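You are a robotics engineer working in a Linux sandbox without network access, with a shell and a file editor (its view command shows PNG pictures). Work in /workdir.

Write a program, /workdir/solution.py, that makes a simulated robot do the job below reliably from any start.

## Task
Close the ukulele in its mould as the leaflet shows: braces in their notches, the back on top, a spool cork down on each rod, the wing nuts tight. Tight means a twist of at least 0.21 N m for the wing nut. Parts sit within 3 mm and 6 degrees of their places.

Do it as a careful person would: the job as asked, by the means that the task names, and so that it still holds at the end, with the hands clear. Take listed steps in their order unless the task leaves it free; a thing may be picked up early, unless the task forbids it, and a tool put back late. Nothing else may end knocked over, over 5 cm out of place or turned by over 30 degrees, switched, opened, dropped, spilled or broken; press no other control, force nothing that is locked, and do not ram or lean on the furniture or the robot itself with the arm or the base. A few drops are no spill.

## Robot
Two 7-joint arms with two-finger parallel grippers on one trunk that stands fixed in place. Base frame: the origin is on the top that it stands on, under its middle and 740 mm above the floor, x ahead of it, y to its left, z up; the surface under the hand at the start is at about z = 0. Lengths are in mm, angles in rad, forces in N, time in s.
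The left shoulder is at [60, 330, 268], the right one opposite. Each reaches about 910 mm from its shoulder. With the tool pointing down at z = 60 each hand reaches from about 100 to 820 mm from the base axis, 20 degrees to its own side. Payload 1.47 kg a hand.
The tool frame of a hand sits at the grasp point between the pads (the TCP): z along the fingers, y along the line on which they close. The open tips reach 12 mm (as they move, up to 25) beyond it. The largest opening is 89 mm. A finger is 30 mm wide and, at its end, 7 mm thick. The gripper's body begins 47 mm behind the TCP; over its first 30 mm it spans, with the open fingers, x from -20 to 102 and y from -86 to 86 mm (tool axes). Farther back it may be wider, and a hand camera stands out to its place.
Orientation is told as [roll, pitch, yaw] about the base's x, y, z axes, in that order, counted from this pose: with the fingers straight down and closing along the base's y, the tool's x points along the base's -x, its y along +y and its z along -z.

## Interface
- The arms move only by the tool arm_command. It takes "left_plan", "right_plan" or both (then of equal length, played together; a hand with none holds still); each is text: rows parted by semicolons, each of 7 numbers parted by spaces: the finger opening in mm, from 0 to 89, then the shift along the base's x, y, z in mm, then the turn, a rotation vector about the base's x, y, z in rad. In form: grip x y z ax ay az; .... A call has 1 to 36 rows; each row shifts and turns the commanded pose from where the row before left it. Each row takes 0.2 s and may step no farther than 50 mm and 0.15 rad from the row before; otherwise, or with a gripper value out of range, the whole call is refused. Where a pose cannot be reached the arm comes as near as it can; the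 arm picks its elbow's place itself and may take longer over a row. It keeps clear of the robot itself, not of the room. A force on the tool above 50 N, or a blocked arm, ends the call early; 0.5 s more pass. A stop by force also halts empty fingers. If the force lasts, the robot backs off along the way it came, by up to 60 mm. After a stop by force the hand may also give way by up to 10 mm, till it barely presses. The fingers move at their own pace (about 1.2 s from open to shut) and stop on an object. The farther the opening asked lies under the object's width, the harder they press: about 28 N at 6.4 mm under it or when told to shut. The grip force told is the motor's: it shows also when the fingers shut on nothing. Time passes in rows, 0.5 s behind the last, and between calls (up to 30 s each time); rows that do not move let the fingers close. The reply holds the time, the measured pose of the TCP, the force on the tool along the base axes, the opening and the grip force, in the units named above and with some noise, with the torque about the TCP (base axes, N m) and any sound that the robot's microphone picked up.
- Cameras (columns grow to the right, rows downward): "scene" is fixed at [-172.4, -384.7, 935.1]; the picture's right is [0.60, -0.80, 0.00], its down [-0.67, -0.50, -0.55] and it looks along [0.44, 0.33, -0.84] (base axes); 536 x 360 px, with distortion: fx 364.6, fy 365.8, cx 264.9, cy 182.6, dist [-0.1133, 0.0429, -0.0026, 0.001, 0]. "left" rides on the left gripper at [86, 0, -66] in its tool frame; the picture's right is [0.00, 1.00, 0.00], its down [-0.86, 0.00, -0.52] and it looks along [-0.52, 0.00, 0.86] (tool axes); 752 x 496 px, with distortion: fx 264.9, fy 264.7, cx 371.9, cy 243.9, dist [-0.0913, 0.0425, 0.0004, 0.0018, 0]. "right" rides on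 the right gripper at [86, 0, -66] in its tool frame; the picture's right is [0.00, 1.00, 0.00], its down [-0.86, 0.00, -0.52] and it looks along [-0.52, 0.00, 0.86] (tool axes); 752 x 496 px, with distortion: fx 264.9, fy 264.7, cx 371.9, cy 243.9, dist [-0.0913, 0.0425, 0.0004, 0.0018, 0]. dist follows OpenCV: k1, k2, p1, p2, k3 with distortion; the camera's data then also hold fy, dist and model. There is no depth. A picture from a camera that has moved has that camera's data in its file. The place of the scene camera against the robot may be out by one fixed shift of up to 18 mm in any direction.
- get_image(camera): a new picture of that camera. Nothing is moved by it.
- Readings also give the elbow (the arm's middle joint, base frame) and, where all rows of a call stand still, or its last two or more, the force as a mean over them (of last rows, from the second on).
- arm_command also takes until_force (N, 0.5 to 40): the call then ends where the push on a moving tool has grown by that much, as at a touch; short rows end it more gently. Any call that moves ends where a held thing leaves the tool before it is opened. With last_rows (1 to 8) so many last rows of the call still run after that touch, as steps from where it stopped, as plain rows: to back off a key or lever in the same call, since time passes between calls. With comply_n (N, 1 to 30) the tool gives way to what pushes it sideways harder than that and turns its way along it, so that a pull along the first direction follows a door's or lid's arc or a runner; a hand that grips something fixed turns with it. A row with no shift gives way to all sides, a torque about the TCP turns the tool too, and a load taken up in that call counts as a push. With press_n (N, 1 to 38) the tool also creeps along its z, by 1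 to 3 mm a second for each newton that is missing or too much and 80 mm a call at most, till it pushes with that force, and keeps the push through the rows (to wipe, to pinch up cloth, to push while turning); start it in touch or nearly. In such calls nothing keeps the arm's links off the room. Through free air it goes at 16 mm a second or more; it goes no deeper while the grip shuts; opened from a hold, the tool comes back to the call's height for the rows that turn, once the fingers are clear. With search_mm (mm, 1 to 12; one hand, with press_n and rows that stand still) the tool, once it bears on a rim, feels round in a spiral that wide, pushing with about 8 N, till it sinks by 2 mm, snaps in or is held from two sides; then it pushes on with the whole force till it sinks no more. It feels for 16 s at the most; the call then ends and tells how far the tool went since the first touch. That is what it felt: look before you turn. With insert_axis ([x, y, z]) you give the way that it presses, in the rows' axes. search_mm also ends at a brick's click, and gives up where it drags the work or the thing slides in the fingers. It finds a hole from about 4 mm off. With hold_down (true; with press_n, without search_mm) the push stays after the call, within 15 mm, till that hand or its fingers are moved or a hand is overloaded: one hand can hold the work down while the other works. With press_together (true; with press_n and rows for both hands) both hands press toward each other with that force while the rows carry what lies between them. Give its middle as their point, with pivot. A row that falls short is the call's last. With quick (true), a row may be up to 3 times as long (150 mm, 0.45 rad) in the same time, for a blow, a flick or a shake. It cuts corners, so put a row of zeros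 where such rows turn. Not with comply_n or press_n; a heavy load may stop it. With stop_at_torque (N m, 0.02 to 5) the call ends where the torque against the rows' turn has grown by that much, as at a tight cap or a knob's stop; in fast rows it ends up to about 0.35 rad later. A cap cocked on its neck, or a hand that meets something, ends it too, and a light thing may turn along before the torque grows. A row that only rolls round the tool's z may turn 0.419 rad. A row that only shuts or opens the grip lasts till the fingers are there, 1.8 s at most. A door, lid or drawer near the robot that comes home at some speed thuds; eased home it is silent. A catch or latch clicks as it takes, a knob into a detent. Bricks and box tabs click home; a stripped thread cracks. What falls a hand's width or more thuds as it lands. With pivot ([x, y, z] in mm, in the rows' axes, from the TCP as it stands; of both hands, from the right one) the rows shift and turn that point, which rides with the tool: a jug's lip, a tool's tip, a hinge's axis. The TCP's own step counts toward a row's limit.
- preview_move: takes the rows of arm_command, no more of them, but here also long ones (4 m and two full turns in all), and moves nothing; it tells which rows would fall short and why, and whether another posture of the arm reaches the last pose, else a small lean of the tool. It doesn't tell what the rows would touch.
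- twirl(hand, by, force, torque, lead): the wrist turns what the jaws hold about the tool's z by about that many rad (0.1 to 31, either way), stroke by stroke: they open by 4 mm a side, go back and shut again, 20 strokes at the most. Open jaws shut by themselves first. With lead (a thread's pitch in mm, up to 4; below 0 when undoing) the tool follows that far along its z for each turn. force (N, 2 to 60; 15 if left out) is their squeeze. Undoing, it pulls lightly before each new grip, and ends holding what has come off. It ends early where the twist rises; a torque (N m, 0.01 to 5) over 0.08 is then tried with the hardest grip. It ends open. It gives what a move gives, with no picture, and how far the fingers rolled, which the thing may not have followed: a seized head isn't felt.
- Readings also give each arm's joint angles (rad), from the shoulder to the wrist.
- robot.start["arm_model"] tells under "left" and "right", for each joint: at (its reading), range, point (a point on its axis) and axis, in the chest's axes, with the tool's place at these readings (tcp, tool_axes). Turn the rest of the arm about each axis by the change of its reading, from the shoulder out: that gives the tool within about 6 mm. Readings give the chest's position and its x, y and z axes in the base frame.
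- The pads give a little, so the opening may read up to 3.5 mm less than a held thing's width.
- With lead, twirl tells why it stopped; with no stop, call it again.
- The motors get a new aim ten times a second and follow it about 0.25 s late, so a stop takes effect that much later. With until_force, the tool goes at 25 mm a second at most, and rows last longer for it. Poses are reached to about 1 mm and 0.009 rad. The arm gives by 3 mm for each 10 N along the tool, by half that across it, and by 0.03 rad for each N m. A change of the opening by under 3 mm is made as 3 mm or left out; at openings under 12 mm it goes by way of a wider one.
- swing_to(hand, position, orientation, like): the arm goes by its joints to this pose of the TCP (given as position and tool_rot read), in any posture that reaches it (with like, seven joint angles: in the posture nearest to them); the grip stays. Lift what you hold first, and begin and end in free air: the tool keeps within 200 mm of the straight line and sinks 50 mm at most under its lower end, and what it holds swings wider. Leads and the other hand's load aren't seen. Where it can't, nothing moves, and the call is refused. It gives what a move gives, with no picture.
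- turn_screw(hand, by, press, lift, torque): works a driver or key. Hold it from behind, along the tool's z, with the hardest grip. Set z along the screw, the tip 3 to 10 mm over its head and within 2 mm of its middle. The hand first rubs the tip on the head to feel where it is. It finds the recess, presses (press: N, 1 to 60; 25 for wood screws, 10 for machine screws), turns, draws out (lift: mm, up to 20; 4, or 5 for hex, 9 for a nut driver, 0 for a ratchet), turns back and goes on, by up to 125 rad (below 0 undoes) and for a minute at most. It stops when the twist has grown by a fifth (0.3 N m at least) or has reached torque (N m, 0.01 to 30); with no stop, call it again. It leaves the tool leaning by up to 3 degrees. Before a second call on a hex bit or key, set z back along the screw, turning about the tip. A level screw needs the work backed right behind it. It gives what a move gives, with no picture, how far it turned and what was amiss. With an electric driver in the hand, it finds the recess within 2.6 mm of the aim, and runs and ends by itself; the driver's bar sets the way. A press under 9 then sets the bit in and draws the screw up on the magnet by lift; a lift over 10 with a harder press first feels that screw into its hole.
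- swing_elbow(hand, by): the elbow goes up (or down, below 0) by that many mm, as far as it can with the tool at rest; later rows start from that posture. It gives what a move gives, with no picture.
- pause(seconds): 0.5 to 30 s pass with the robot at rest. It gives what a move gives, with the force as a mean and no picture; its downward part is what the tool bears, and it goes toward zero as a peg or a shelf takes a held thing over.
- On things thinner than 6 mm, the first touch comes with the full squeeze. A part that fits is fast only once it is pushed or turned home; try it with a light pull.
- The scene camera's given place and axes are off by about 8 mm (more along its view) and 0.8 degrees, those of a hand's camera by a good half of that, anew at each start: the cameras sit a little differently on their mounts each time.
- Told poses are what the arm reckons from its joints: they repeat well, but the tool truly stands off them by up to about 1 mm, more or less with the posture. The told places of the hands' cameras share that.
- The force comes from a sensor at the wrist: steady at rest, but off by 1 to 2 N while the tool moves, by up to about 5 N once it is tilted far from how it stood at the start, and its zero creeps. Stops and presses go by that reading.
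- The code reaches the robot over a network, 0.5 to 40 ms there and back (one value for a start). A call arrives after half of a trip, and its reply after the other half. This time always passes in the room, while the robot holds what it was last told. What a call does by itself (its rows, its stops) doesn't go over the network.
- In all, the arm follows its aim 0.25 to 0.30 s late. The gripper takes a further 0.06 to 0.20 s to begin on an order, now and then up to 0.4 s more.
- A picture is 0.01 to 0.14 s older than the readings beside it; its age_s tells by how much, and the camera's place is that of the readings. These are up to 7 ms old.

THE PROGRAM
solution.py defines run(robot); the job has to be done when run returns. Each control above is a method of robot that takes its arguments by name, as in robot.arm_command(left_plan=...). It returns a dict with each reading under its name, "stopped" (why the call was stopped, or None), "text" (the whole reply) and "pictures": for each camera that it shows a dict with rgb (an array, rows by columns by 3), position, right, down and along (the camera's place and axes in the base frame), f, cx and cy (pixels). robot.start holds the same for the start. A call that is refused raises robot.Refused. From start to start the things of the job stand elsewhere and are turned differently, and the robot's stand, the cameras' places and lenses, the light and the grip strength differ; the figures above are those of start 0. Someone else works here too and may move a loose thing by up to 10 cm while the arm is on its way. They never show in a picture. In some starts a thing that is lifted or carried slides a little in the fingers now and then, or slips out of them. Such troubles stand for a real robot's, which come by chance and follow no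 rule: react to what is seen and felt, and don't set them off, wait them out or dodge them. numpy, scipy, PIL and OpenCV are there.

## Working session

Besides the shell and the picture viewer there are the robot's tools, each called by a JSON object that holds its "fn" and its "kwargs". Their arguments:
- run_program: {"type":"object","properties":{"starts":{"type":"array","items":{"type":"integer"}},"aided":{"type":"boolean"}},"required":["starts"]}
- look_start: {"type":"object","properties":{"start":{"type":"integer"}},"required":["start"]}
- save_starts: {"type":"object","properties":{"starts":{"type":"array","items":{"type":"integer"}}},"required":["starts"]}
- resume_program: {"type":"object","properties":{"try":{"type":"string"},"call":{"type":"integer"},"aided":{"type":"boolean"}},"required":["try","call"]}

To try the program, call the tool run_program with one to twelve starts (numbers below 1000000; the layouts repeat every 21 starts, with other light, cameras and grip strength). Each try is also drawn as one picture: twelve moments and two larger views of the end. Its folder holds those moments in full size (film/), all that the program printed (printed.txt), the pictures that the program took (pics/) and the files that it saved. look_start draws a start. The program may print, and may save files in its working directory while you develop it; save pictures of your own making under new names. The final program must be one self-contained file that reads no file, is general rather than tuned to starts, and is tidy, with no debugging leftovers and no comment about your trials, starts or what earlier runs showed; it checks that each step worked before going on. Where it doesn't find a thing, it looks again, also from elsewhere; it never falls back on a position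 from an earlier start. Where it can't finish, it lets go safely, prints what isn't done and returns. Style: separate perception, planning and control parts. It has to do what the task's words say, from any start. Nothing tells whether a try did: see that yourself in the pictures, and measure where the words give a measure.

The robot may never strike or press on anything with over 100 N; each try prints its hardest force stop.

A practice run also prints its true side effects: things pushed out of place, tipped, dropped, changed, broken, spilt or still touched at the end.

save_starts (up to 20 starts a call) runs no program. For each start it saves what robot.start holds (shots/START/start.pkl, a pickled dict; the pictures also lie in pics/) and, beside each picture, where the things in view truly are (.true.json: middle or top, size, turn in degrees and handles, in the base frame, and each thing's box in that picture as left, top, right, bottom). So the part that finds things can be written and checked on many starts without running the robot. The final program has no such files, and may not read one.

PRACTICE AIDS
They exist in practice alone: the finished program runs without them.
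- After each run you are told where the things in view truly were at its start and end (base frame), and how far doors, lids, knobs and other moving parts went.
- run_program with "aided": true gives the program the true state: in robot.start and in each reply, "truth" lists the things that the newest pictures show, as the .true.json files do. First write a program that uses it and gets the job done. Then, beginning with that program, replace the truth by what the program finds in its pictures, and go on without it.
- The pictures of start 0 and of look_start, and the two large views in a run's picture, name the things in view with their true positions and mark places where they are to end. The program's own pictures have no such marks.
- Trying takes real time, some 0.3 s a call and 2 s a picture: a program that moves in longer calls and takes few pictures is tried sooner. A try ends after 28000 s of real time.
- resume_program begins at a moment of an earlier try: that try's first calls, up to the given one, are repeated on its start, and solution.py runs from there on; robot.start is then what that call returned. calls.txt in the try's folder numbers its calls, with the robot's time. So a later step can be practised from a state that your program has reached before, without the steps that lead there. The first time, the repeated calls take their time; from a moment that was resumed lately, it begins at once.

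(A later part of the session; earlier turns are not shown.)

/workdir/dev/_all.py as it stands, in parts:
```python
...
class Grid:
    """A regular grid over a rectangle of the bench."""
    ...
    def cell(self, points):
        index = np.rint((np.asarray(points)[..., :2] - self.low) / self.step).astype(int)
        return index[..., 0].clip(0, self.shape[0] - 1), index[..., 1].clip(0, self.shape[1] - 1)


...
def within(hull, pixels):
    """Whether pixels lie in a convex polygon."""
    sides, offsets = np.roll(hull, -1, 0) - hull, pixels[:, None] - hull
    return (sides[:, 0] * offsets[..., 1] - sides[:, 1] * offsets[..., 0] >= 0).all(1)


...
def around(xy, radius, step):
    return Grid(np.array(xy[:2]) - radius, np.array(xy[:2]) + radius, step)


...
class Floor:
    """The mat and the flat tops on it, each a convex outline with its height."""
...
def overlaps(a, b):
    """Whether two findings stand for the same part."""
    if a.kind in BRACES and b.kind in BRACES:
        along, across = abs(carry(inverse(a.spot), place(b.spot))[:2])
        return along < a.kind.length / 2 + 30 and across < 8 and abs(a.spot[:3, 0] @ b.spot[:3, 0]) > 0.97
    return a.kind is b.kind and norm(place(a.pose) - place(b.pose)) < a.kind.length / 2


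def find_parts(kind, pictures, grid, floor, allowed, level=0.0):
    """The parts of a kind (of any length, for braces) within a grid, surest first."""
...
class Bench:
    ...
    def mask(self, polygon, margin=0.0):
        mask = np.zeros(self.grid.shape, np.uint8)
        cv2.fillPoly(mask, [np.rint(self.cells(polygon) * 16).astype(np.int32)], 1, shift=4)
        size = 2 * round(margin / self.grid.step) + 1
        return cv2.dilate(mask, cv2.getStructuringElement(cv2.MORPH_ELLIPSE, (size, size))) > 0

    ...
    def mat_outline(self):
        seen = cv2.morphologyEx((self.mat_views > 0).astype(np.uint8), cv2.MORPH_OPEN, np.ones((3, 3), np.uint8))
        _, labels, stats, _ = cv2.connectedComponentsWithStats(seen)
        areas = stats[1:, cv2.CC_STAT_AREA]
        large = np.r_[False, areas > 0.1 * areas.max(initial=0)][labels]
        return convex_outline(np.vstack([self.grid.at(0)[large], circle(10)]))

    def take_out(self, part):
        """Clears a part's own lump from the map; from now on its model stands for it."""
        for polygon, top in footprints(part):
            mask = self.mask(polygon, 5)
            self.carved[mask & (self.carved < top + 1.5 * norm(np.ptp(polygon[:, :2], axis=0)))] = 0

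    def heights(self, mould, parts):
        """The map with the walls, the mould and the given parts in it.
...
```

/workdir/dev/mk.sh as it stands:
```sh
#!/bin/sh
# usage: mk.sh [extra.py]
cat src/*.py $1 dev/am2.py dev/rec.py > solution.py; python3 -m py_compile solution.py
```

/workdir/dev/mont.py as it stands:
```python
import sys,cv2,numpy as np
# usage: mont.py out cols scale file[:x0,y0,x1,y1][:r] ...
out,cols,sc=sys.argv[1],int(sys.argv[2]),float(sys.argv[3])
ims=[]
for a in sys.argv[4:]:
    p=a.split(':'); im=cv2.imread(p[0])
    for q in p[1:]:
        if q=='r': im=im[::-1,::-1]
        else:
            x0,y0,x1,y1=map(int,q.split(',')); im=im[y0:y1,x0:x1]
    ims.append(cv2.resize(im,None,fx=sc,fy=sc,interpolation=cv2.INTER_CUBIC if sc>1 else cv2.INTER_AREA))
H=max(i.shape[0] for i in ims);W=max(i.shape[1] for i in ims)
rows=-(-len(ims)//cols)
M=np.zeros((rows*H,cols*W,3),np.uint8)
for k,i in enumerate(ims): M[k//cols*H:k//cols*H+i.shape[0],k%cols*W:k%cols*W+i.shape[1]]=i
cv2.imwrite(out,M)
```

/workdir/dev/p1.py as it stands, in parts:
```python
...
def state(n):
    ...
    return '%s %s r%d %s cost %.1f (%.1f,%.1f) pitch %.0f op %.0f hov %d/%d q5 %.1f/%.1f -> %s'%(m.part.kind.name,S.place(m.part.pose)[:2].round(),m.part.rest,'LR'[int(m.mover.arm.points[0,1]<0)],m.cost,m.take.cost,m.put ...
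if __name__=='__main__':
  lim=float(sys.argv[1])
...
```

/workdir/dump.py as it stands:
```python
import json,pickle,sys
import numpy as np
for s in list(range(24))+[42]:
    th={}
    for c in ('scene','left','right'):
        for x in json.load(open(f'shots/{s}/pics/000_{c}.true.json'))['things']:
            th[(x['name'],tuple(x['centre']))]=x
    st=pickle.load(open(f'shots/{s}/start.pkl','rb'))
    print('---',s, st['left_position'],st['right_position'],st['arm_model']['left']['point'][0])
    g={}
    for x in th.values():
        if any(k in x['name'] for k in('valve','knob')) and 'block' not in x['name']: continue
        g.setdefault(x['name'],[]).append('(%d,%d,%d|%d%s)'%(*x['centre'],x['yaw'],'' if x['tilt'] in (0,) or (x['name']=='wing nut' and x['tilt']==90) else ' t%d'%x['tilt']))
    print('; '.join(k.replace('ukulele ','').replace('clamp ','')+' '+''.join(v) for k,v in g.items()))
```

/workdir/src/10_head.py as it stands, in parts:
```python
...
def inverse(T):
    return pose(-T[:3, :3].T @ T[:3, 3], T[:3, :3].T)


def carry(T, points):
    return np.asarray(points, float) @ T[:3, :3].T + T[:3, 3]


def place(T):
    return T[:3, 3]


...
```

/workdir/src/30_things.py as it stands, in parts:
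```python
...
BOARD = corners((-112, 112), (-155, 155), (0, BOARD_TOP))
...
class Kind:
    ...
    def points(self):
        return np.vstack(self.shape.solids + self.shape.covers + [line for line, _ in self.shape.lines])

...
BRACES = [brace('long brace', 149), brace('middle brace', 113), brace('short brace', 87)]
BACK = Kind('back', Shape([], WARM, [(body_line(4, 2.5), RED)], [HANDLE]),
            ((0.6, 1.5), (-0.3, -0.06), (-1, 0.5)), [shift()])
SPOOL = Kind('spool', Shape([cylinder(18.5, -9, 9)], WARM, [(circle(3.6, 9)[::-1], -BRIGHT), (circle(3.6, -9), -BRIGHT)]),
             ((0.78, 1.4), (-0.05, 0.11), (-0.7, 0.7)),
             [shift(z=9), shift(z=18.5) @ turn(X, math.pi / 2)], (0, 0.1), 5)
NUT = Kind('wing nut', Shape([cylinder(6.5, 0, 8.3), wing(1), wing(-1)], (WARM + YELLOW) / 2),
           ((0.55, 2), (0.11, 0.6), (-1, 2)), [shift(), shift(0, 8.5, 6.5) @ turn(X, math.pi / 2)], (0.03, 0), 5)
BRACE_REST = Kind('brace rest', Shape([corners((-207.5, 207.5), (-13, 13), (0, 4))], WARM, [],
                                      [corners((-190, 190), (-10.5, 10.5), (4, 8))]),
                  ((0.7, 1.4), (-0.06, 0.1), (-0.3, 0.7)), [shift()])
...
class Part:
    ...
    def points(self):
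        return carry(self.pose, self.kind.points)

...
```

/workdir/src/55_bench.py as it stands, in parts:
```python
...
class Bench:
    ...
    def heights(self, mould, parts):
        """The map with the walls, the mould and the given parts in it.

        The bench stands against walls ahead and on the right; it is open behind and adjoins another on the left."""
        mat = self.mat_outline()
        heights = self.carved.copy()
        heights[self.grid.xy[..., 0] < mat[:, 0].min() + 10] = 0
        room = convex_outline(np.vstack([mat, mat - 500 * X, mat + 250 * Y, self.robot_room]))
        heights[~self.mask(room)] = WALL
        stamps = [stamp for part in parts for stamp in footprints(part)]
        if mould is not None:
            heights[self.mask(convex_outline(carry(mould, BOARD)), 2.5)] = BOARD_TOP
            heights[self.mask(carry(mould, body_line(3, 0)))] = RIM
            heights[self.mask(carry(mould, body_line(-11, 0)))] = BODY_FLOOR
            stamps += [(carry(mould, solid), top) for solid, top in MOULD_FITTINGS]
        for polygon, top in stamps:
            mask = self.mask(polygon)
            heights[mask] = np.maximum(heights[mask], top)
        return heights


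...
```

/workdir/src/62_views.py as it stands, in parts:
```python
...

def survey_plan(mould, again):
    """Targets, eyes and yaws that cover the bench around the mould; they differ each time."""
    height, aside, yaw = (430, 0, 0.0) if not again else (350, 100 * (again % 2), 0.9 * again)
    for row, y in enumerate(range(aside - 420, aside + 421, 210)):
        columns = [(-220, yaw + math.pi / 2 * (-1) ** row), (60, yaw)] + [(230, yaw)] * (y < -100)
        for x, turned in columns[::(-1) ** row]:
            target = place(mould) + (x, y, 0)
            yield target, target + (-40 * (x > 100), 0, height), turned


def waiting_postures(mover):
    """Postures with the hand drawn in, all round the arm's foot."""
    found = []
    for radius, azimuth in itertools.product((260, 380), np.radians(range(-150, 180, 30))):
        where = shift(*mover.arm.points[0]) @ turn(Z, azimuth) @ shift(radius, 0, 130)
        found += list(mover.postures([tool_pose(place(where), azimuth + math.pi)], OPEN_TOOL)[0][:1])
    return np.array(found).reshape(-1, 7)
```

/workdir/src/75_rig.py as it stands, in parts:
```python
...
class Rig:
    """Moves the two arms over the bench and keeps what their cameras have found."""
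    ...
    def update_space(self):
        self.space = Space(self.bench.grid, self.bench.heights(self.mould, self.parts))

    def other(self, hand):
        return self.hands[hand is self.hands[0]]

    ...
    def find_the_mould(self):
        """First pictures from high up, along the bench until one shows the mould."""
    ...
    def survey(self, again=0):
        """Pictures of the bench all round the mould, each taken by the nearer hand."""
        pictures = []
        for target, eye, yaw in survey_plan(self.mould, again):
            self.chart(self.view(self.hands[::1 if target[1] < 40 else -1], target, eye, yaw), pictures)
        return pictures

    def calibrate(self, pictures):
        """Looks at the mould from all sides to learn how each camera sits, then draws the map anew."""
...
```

```bash
cd /workdir; cat > dev/hm.py <<'EOF'
import sys; sys.path.insert(0,'dev')
from p1 import *
def render(rig,H=None):
    H=rig.bench.heights(rig.mould,rig.parts) if H is None else H
    v=(np.sqrt(np.clip(H,0,300)/300)*255).astype(np.uint8); im=cv2.applyColorMap(v,cv2.COLORMAP_TURBO); im[H==0]=(255,255,255); im[H>1000]=0
    im=im[::-1,::-1]; im=cv2.resize(im,None,fx=2,fy=2,interpolation=cv2.INTER_NEAREST)
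    g=rig.bench.grid
    def px(p): return (int((g.shape[1]-1-(p[1]-g.low[1])/g.step)*2),int((g.shape[0]-1-(p[0]-g.low[0])/g.step)*2))
    for x in range(0,900,200):
        for y in range(-800,1001,200): cv2.drawMarker(im,px((x,y)),(0,0,0),0,6); cv2.putText(im,f'{x},{y}',px((x,y)),0,.3,(0,0,0))
    return im
if __name__=='__main__':
    for n in map(int,sys.argv[1:]):
        rob,rig=state(n); cv2.imwrite(f'v/hm{n}.png',render(rig)[60:-100,100:-50])
EOF
python3 dev/hm.py 29 35
```

```text
(no output)
```

View /workdir/v/hm29.png

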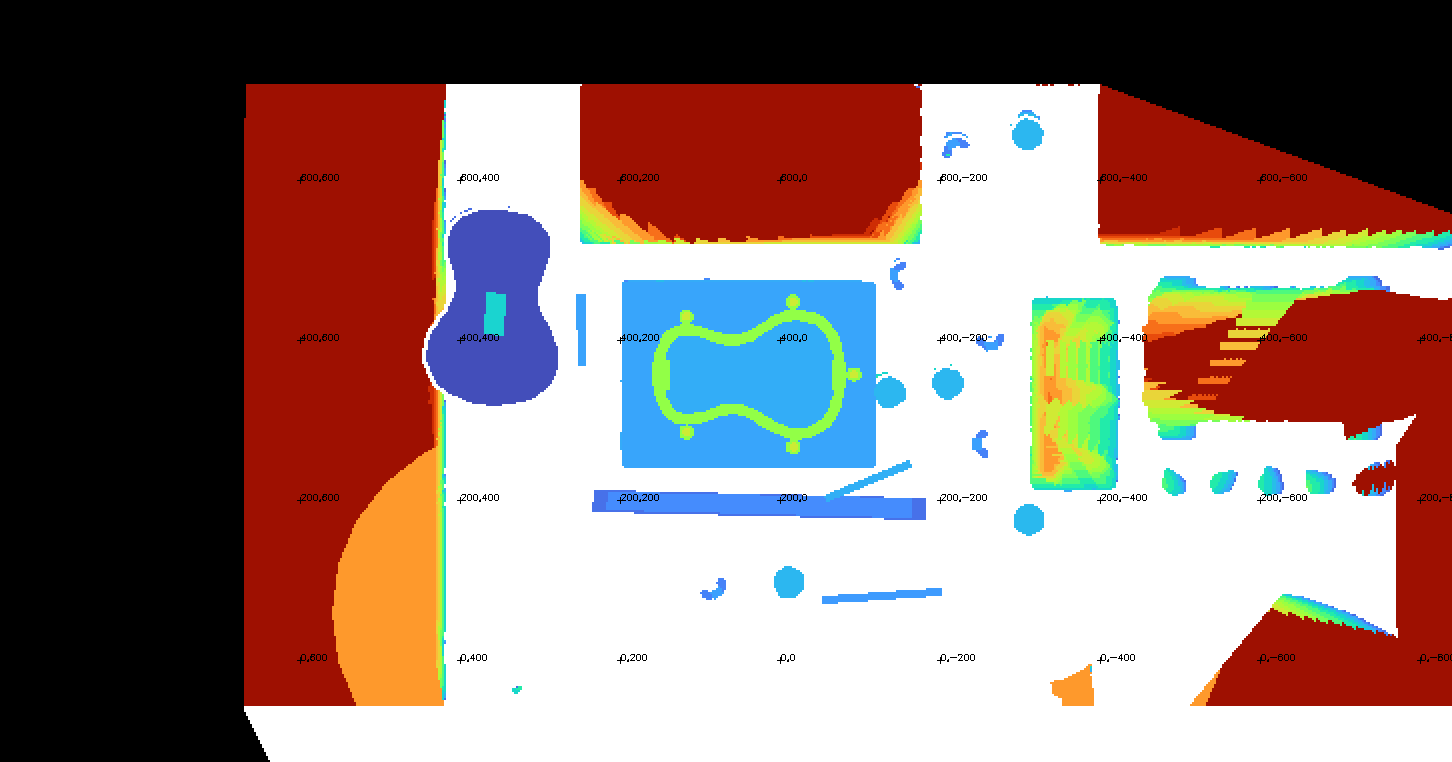

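```bash
cd /workdir; ls runs/010_start29/pics | head -30; python3 dev/mont.py v/a.png 3 0.66 $(ls runs/010_start29/pics/*_left.png | head -9); cat dev/dump.py | head -20
```

```text
000_left.json
000_left.png
000_right.json
000_right.png
000_scene.json
000_scene.png
008_right.json
008_right.png
011_left.json
011_left.png
014_right.json
014_right.png
016_right.json
016_right.png
018_right.json
018_right.png
022_right.json
022_right.png
024_right.json
024_right.png
027_right.json
027_right.png
031_right.json
031_right.png
033_right.json
033_right.png
036_left.json
036_left.png
040_left.json
040_left.pngcat: dev/dump.py: No such file or directory
```

View /workdir/v/a.png

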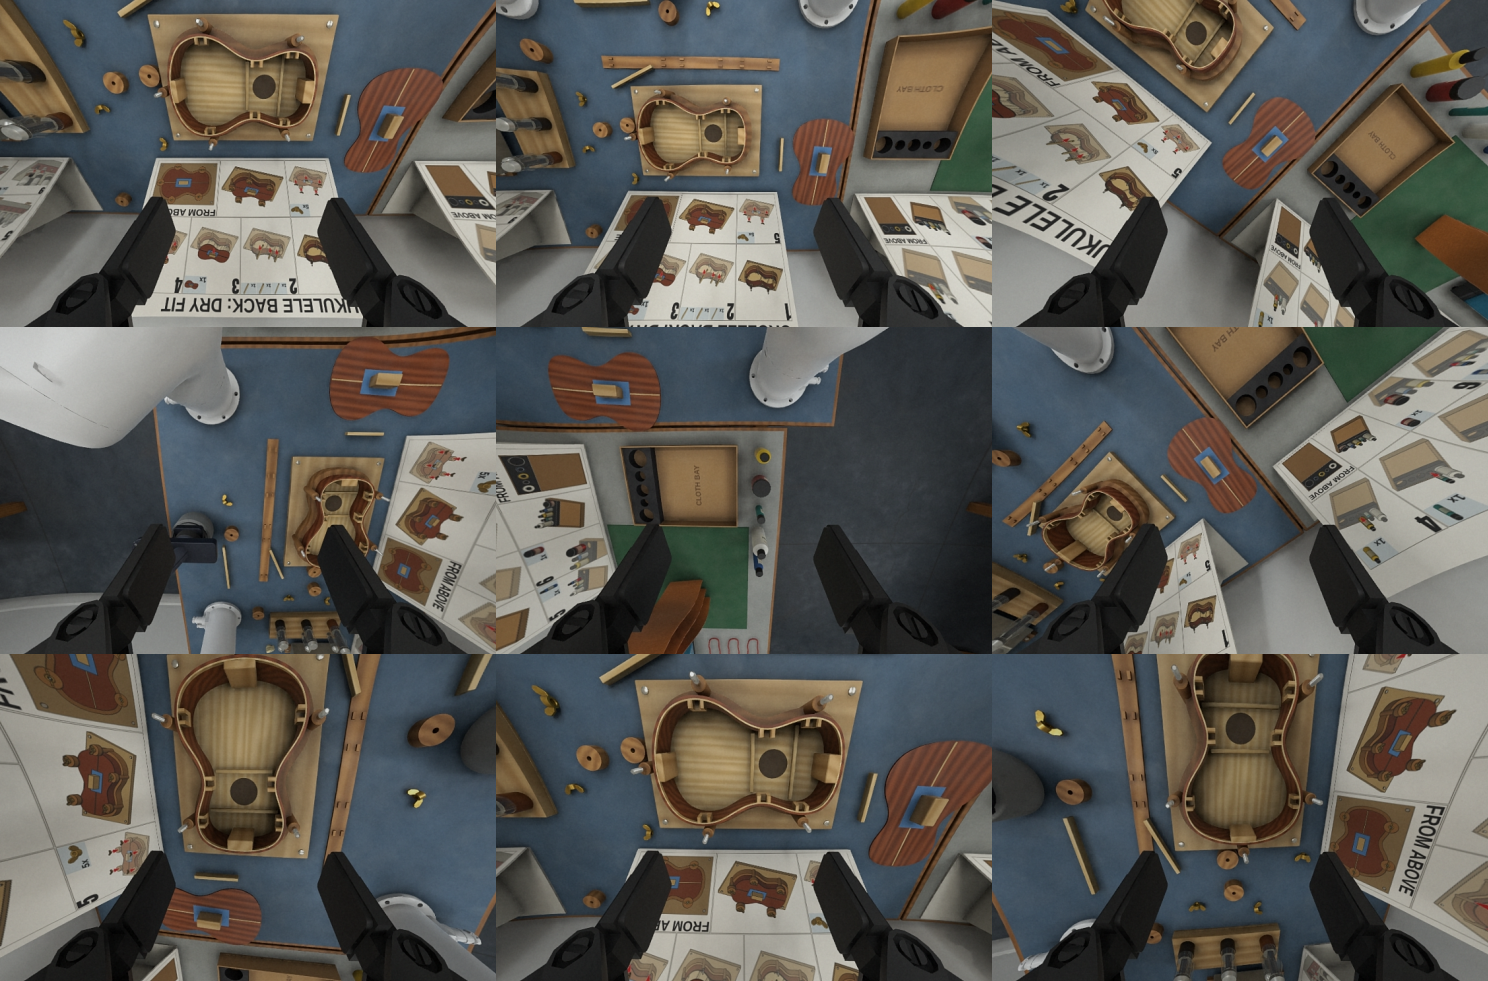

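```bash
cd /workdir; python3 - <<'EOF'
import re
p='src/62_views.py'; s=open(p).read()
old=s[s.index('def survey_plan'):s.index('def waiting_postures')]
new='''def survey_plan(mould, again):
    """Targets, eyes and yaws that cover the bench around the mould; they differ each time.

    The first time some views look in from outside, over the things that stand around."""
    height, aside, yaw = (430, 0, 0.0) if not again else (350, 100 * (again % 2), 0.9 * again)
    views = []
    for row, y in enumerate(range(aside - 420, aside + 421, 210)):
        columns = [(-220, yaw + math.pi / 2 * (-1) ** row), (60, yaw)] + [(230, yaw)] * (y < -100)
        views += [((x, y, 0), (x - 40 * (x > 100), y, height), turned) for x, turned in columns[::(-1) ** row]]
    if not again:
        views.insert(0, ((0, -600, 0), (0, -660, 400), 0))
        views.insert(7, ((290, -130, 0), (330, -130, 410), math.pi))
        views += [((40, 560, 0), (40, 620, 400), 0), ((290, 170, 0), (330, 170, 410), math.pi)]
    return [(place(mould) + target, place(mould) + eye, turned) for target, eye, turned in views]


'''
s=s.replace(old,new); open(p,'w').write(s)
p='src/75_rig.py'; s=open(p).read()
s=s.rstrip('\n')+'''

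    def on_mat(self, points):
        return within(self.bench.mat_outline()[:, :2], points[:, :2])

    @property
    def floor(self):
        return Floor([(part.points, 4) for part in self.parts if part.kind is BRACE_REST][:1])

    def take_stock(self, kind, pictures, grid):
        """Adds the parts of a kind that the pictures show on the mat and that are still missing."""
        mat = self.bench.mask(self.bench.mat_outline())

        def allowed(point):
            off_board = (abs(carry(inverse(self.mould), point)[:2]) > BOARD[-1, :2] - 2).any()
            return off_board and mat[self.bench.grid.cell(point)]

        for part in find_parts(kind, pictures, grid, self.floor, allowed):
            known = [other for other in self.parts if other.kind is part.kind]
            if len(known) < part.kind.count and not any(overlaps(other, part) for other in self.parts):
                self.parts.append(part)
                self.bench.take_out(part)
        self.update_space()

    @property
    def work_area(self):
        y = place(self.mould)[1]
        return Grid((-60, y - 520), (760, y + 480), 2)

    def explore(self):
        pictures = self.find_the_mould()
        pictures += self.survey()
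        self.calibrate(pictures)
        for kind in (BRACE_REST, BRACES[0], BACK, SPOOL, NUT):
            self.take_stock(kind, pictures, self.work_area)


'''
open(p,'w').write(s)
EOF
cat > dev/x3.py <<'EOF'
def dump_state(rig,name='state.pkl'):
    _pk.dump(dict(mould=rig.mould,carved=rig.bench.carved,mat_views=rig.bench.mat_views,parts=[(p.kind.name,p.pose,p.rest,p.belief) for p in rig.parts],
      hands={h.name:(h.camera.mount,h.camera.correction,h.camera.mat_colour,h.mould) for h in rig.hands},readings={k:v for k,v in rig.hands[0].readings.items() if k not in('pictures','truth')}),open(name,'wb'))
def run(robot):
    rig=Rig(robot); rig.explore(); dump_state(rig)
    print(len(rig.parts),round(rig.hands[0].readings['time']),round(min(p.belief for p in rig.parts),2))
EOF
sh dev/mk.sh dev/x3.py; python3 dev/fake2.py 8 | cut -c1-150
```

```text
('right', array([ 300., -130.,  450.]), array([-0., 15., -0.]), array([ 0.5, -0.2,  0. ,  1.8,  0.1,  1.7, -2.6]))
('left', array([300., 150., 450.]), array([ 0., 15.,  0.]), array([ 0.5, -0.2, -0. ,  1.8,  0.1,  1.7, -2.7]))
[ 358. -620.  400.] 0 ('right', array([ 323., -559.,  400.]), array([-0., 10., -0.]), array([-0.7, -0.1,  0.1,  1.9, -0.1,  1.5,  2.6])) 8
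[ 138. -380.  430.] 1.6 ('right', array([ 138., -380.,  430.]), array([-0., 15., 50.]), array([ 0.3, -1.1,  0. ,  2.4, -0.1,  2. ,  2.5])) 9
[ 418. -380.  430.] 0.0 ('right', array([ 418., -380.,  430.]), array([-0., 15., 40.]), array([-0. , -0.1,  0.1,  1.8, -0.1,  1.7,  2.5])) 10
[ 548. -380.  430.] 0.0 ('right', array([ 548., -380.,  430.]), array([-3., 11., 39.]), array([ 0. ,  0.4,  0.1,  1.2, -0.2,  1.7,  2.5])) 11
[ 548. -170.  430.] 0.0 ('right', array([ 548., -170.,  430.]), array([  3.,  11., -39.]), array([ 0.2,  0.4, -0.1,  1.2,  0.2,  1.7, -2.3])) 13
[ 418. -170.  430.] 0.0 ('right', array([ 418., -170.,  430.]), array([-0., 15., -0.]), array([ 0.1,  0.1,  0.2,  1.5,  0.1,  1.7, -2.8])) 14
[ 138. -170.  430.] -1.6 ('right', array([ 138., -170.,  430.]), array([ -0.,  15., -90.]), array([ 0.3, -1.4, -0. ,  2.6,  0.3,  1.9, -1.2])) 15
[688. -90. 410.] 3.1 ('right', array([688., -90., 410.]), array([  0.,   9., 180.]), array([ 0.5,  0.3, -0.1,  1.4, -0. ,  1.3,  0.4])) 16
[138.  40. 430.] 1.6 ('left', array([138.,  40., 430.]), array([ 0., 15., 90.]), array([ 1.1, -1.1, -0. ,  2.5,  0.1,  1.4, -0.4])) 17
[418.  40. 430.] 0.0 ('left', array([418.,  40., 430.]), array([ 0., 15.,  0.]), array([ 0.6,  0.4, -0. ,  1.2,  0.1,  1.8, -2.6])) 19
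[418. 250. 430.] 0.0 ('left', array([418., 250., 430.]), array([ 0., 15., 40.]), array([ 0.2, -0.1, -0.2,  1.8,  0.2,  1.6, -2.4])) 20
[138. 250. 430.] -1.6 ('left', array([138., 250., 430.]), array([ -0.,  15., -90.]), array([ 1. , -0.9,  0.1,  2.4, -0. ,  1.9,  2.6])) 21
[138. 460. 430.] 1.6 ('left', array([173., 399., 430.]), array([ 5.,  7., 91.]), array([-0.9, -0.9, -0. ,  2.3, -0. ,  1.8, -2.5])) 22
[418. 460. 430.] 0.0 ('left', array([418., 460., 430.]), array([  0.,  15., -40.]), array([ 0. , -0.1, -0.1,  1.8, -0.2,  1.6,  2.4])) 23
[398. 660. 400.] 0 ('left', array([268., 435., 400.]), array([21., -3.,  2.]), array([-0.9, -0.8,  0.5,  2.4,  0.1,  1.3,  2.7])) 24
[688. 210. 410.] 3.1 ('left', array([688., 210., 410.]), array([  -0.,    9., -180.]), array([ 0.2,  0.2, -0. ,  1.6, -0. ,  1.2,  0.2])) 25
1.110525131225586
```

```bash
cd /workdir; sed -i 's/mat + 250 \* Y/mat + 420 * Y/' src/55_bench.py; sh dev/mk.sh dev/x3.py
```

```text
(no output)
```

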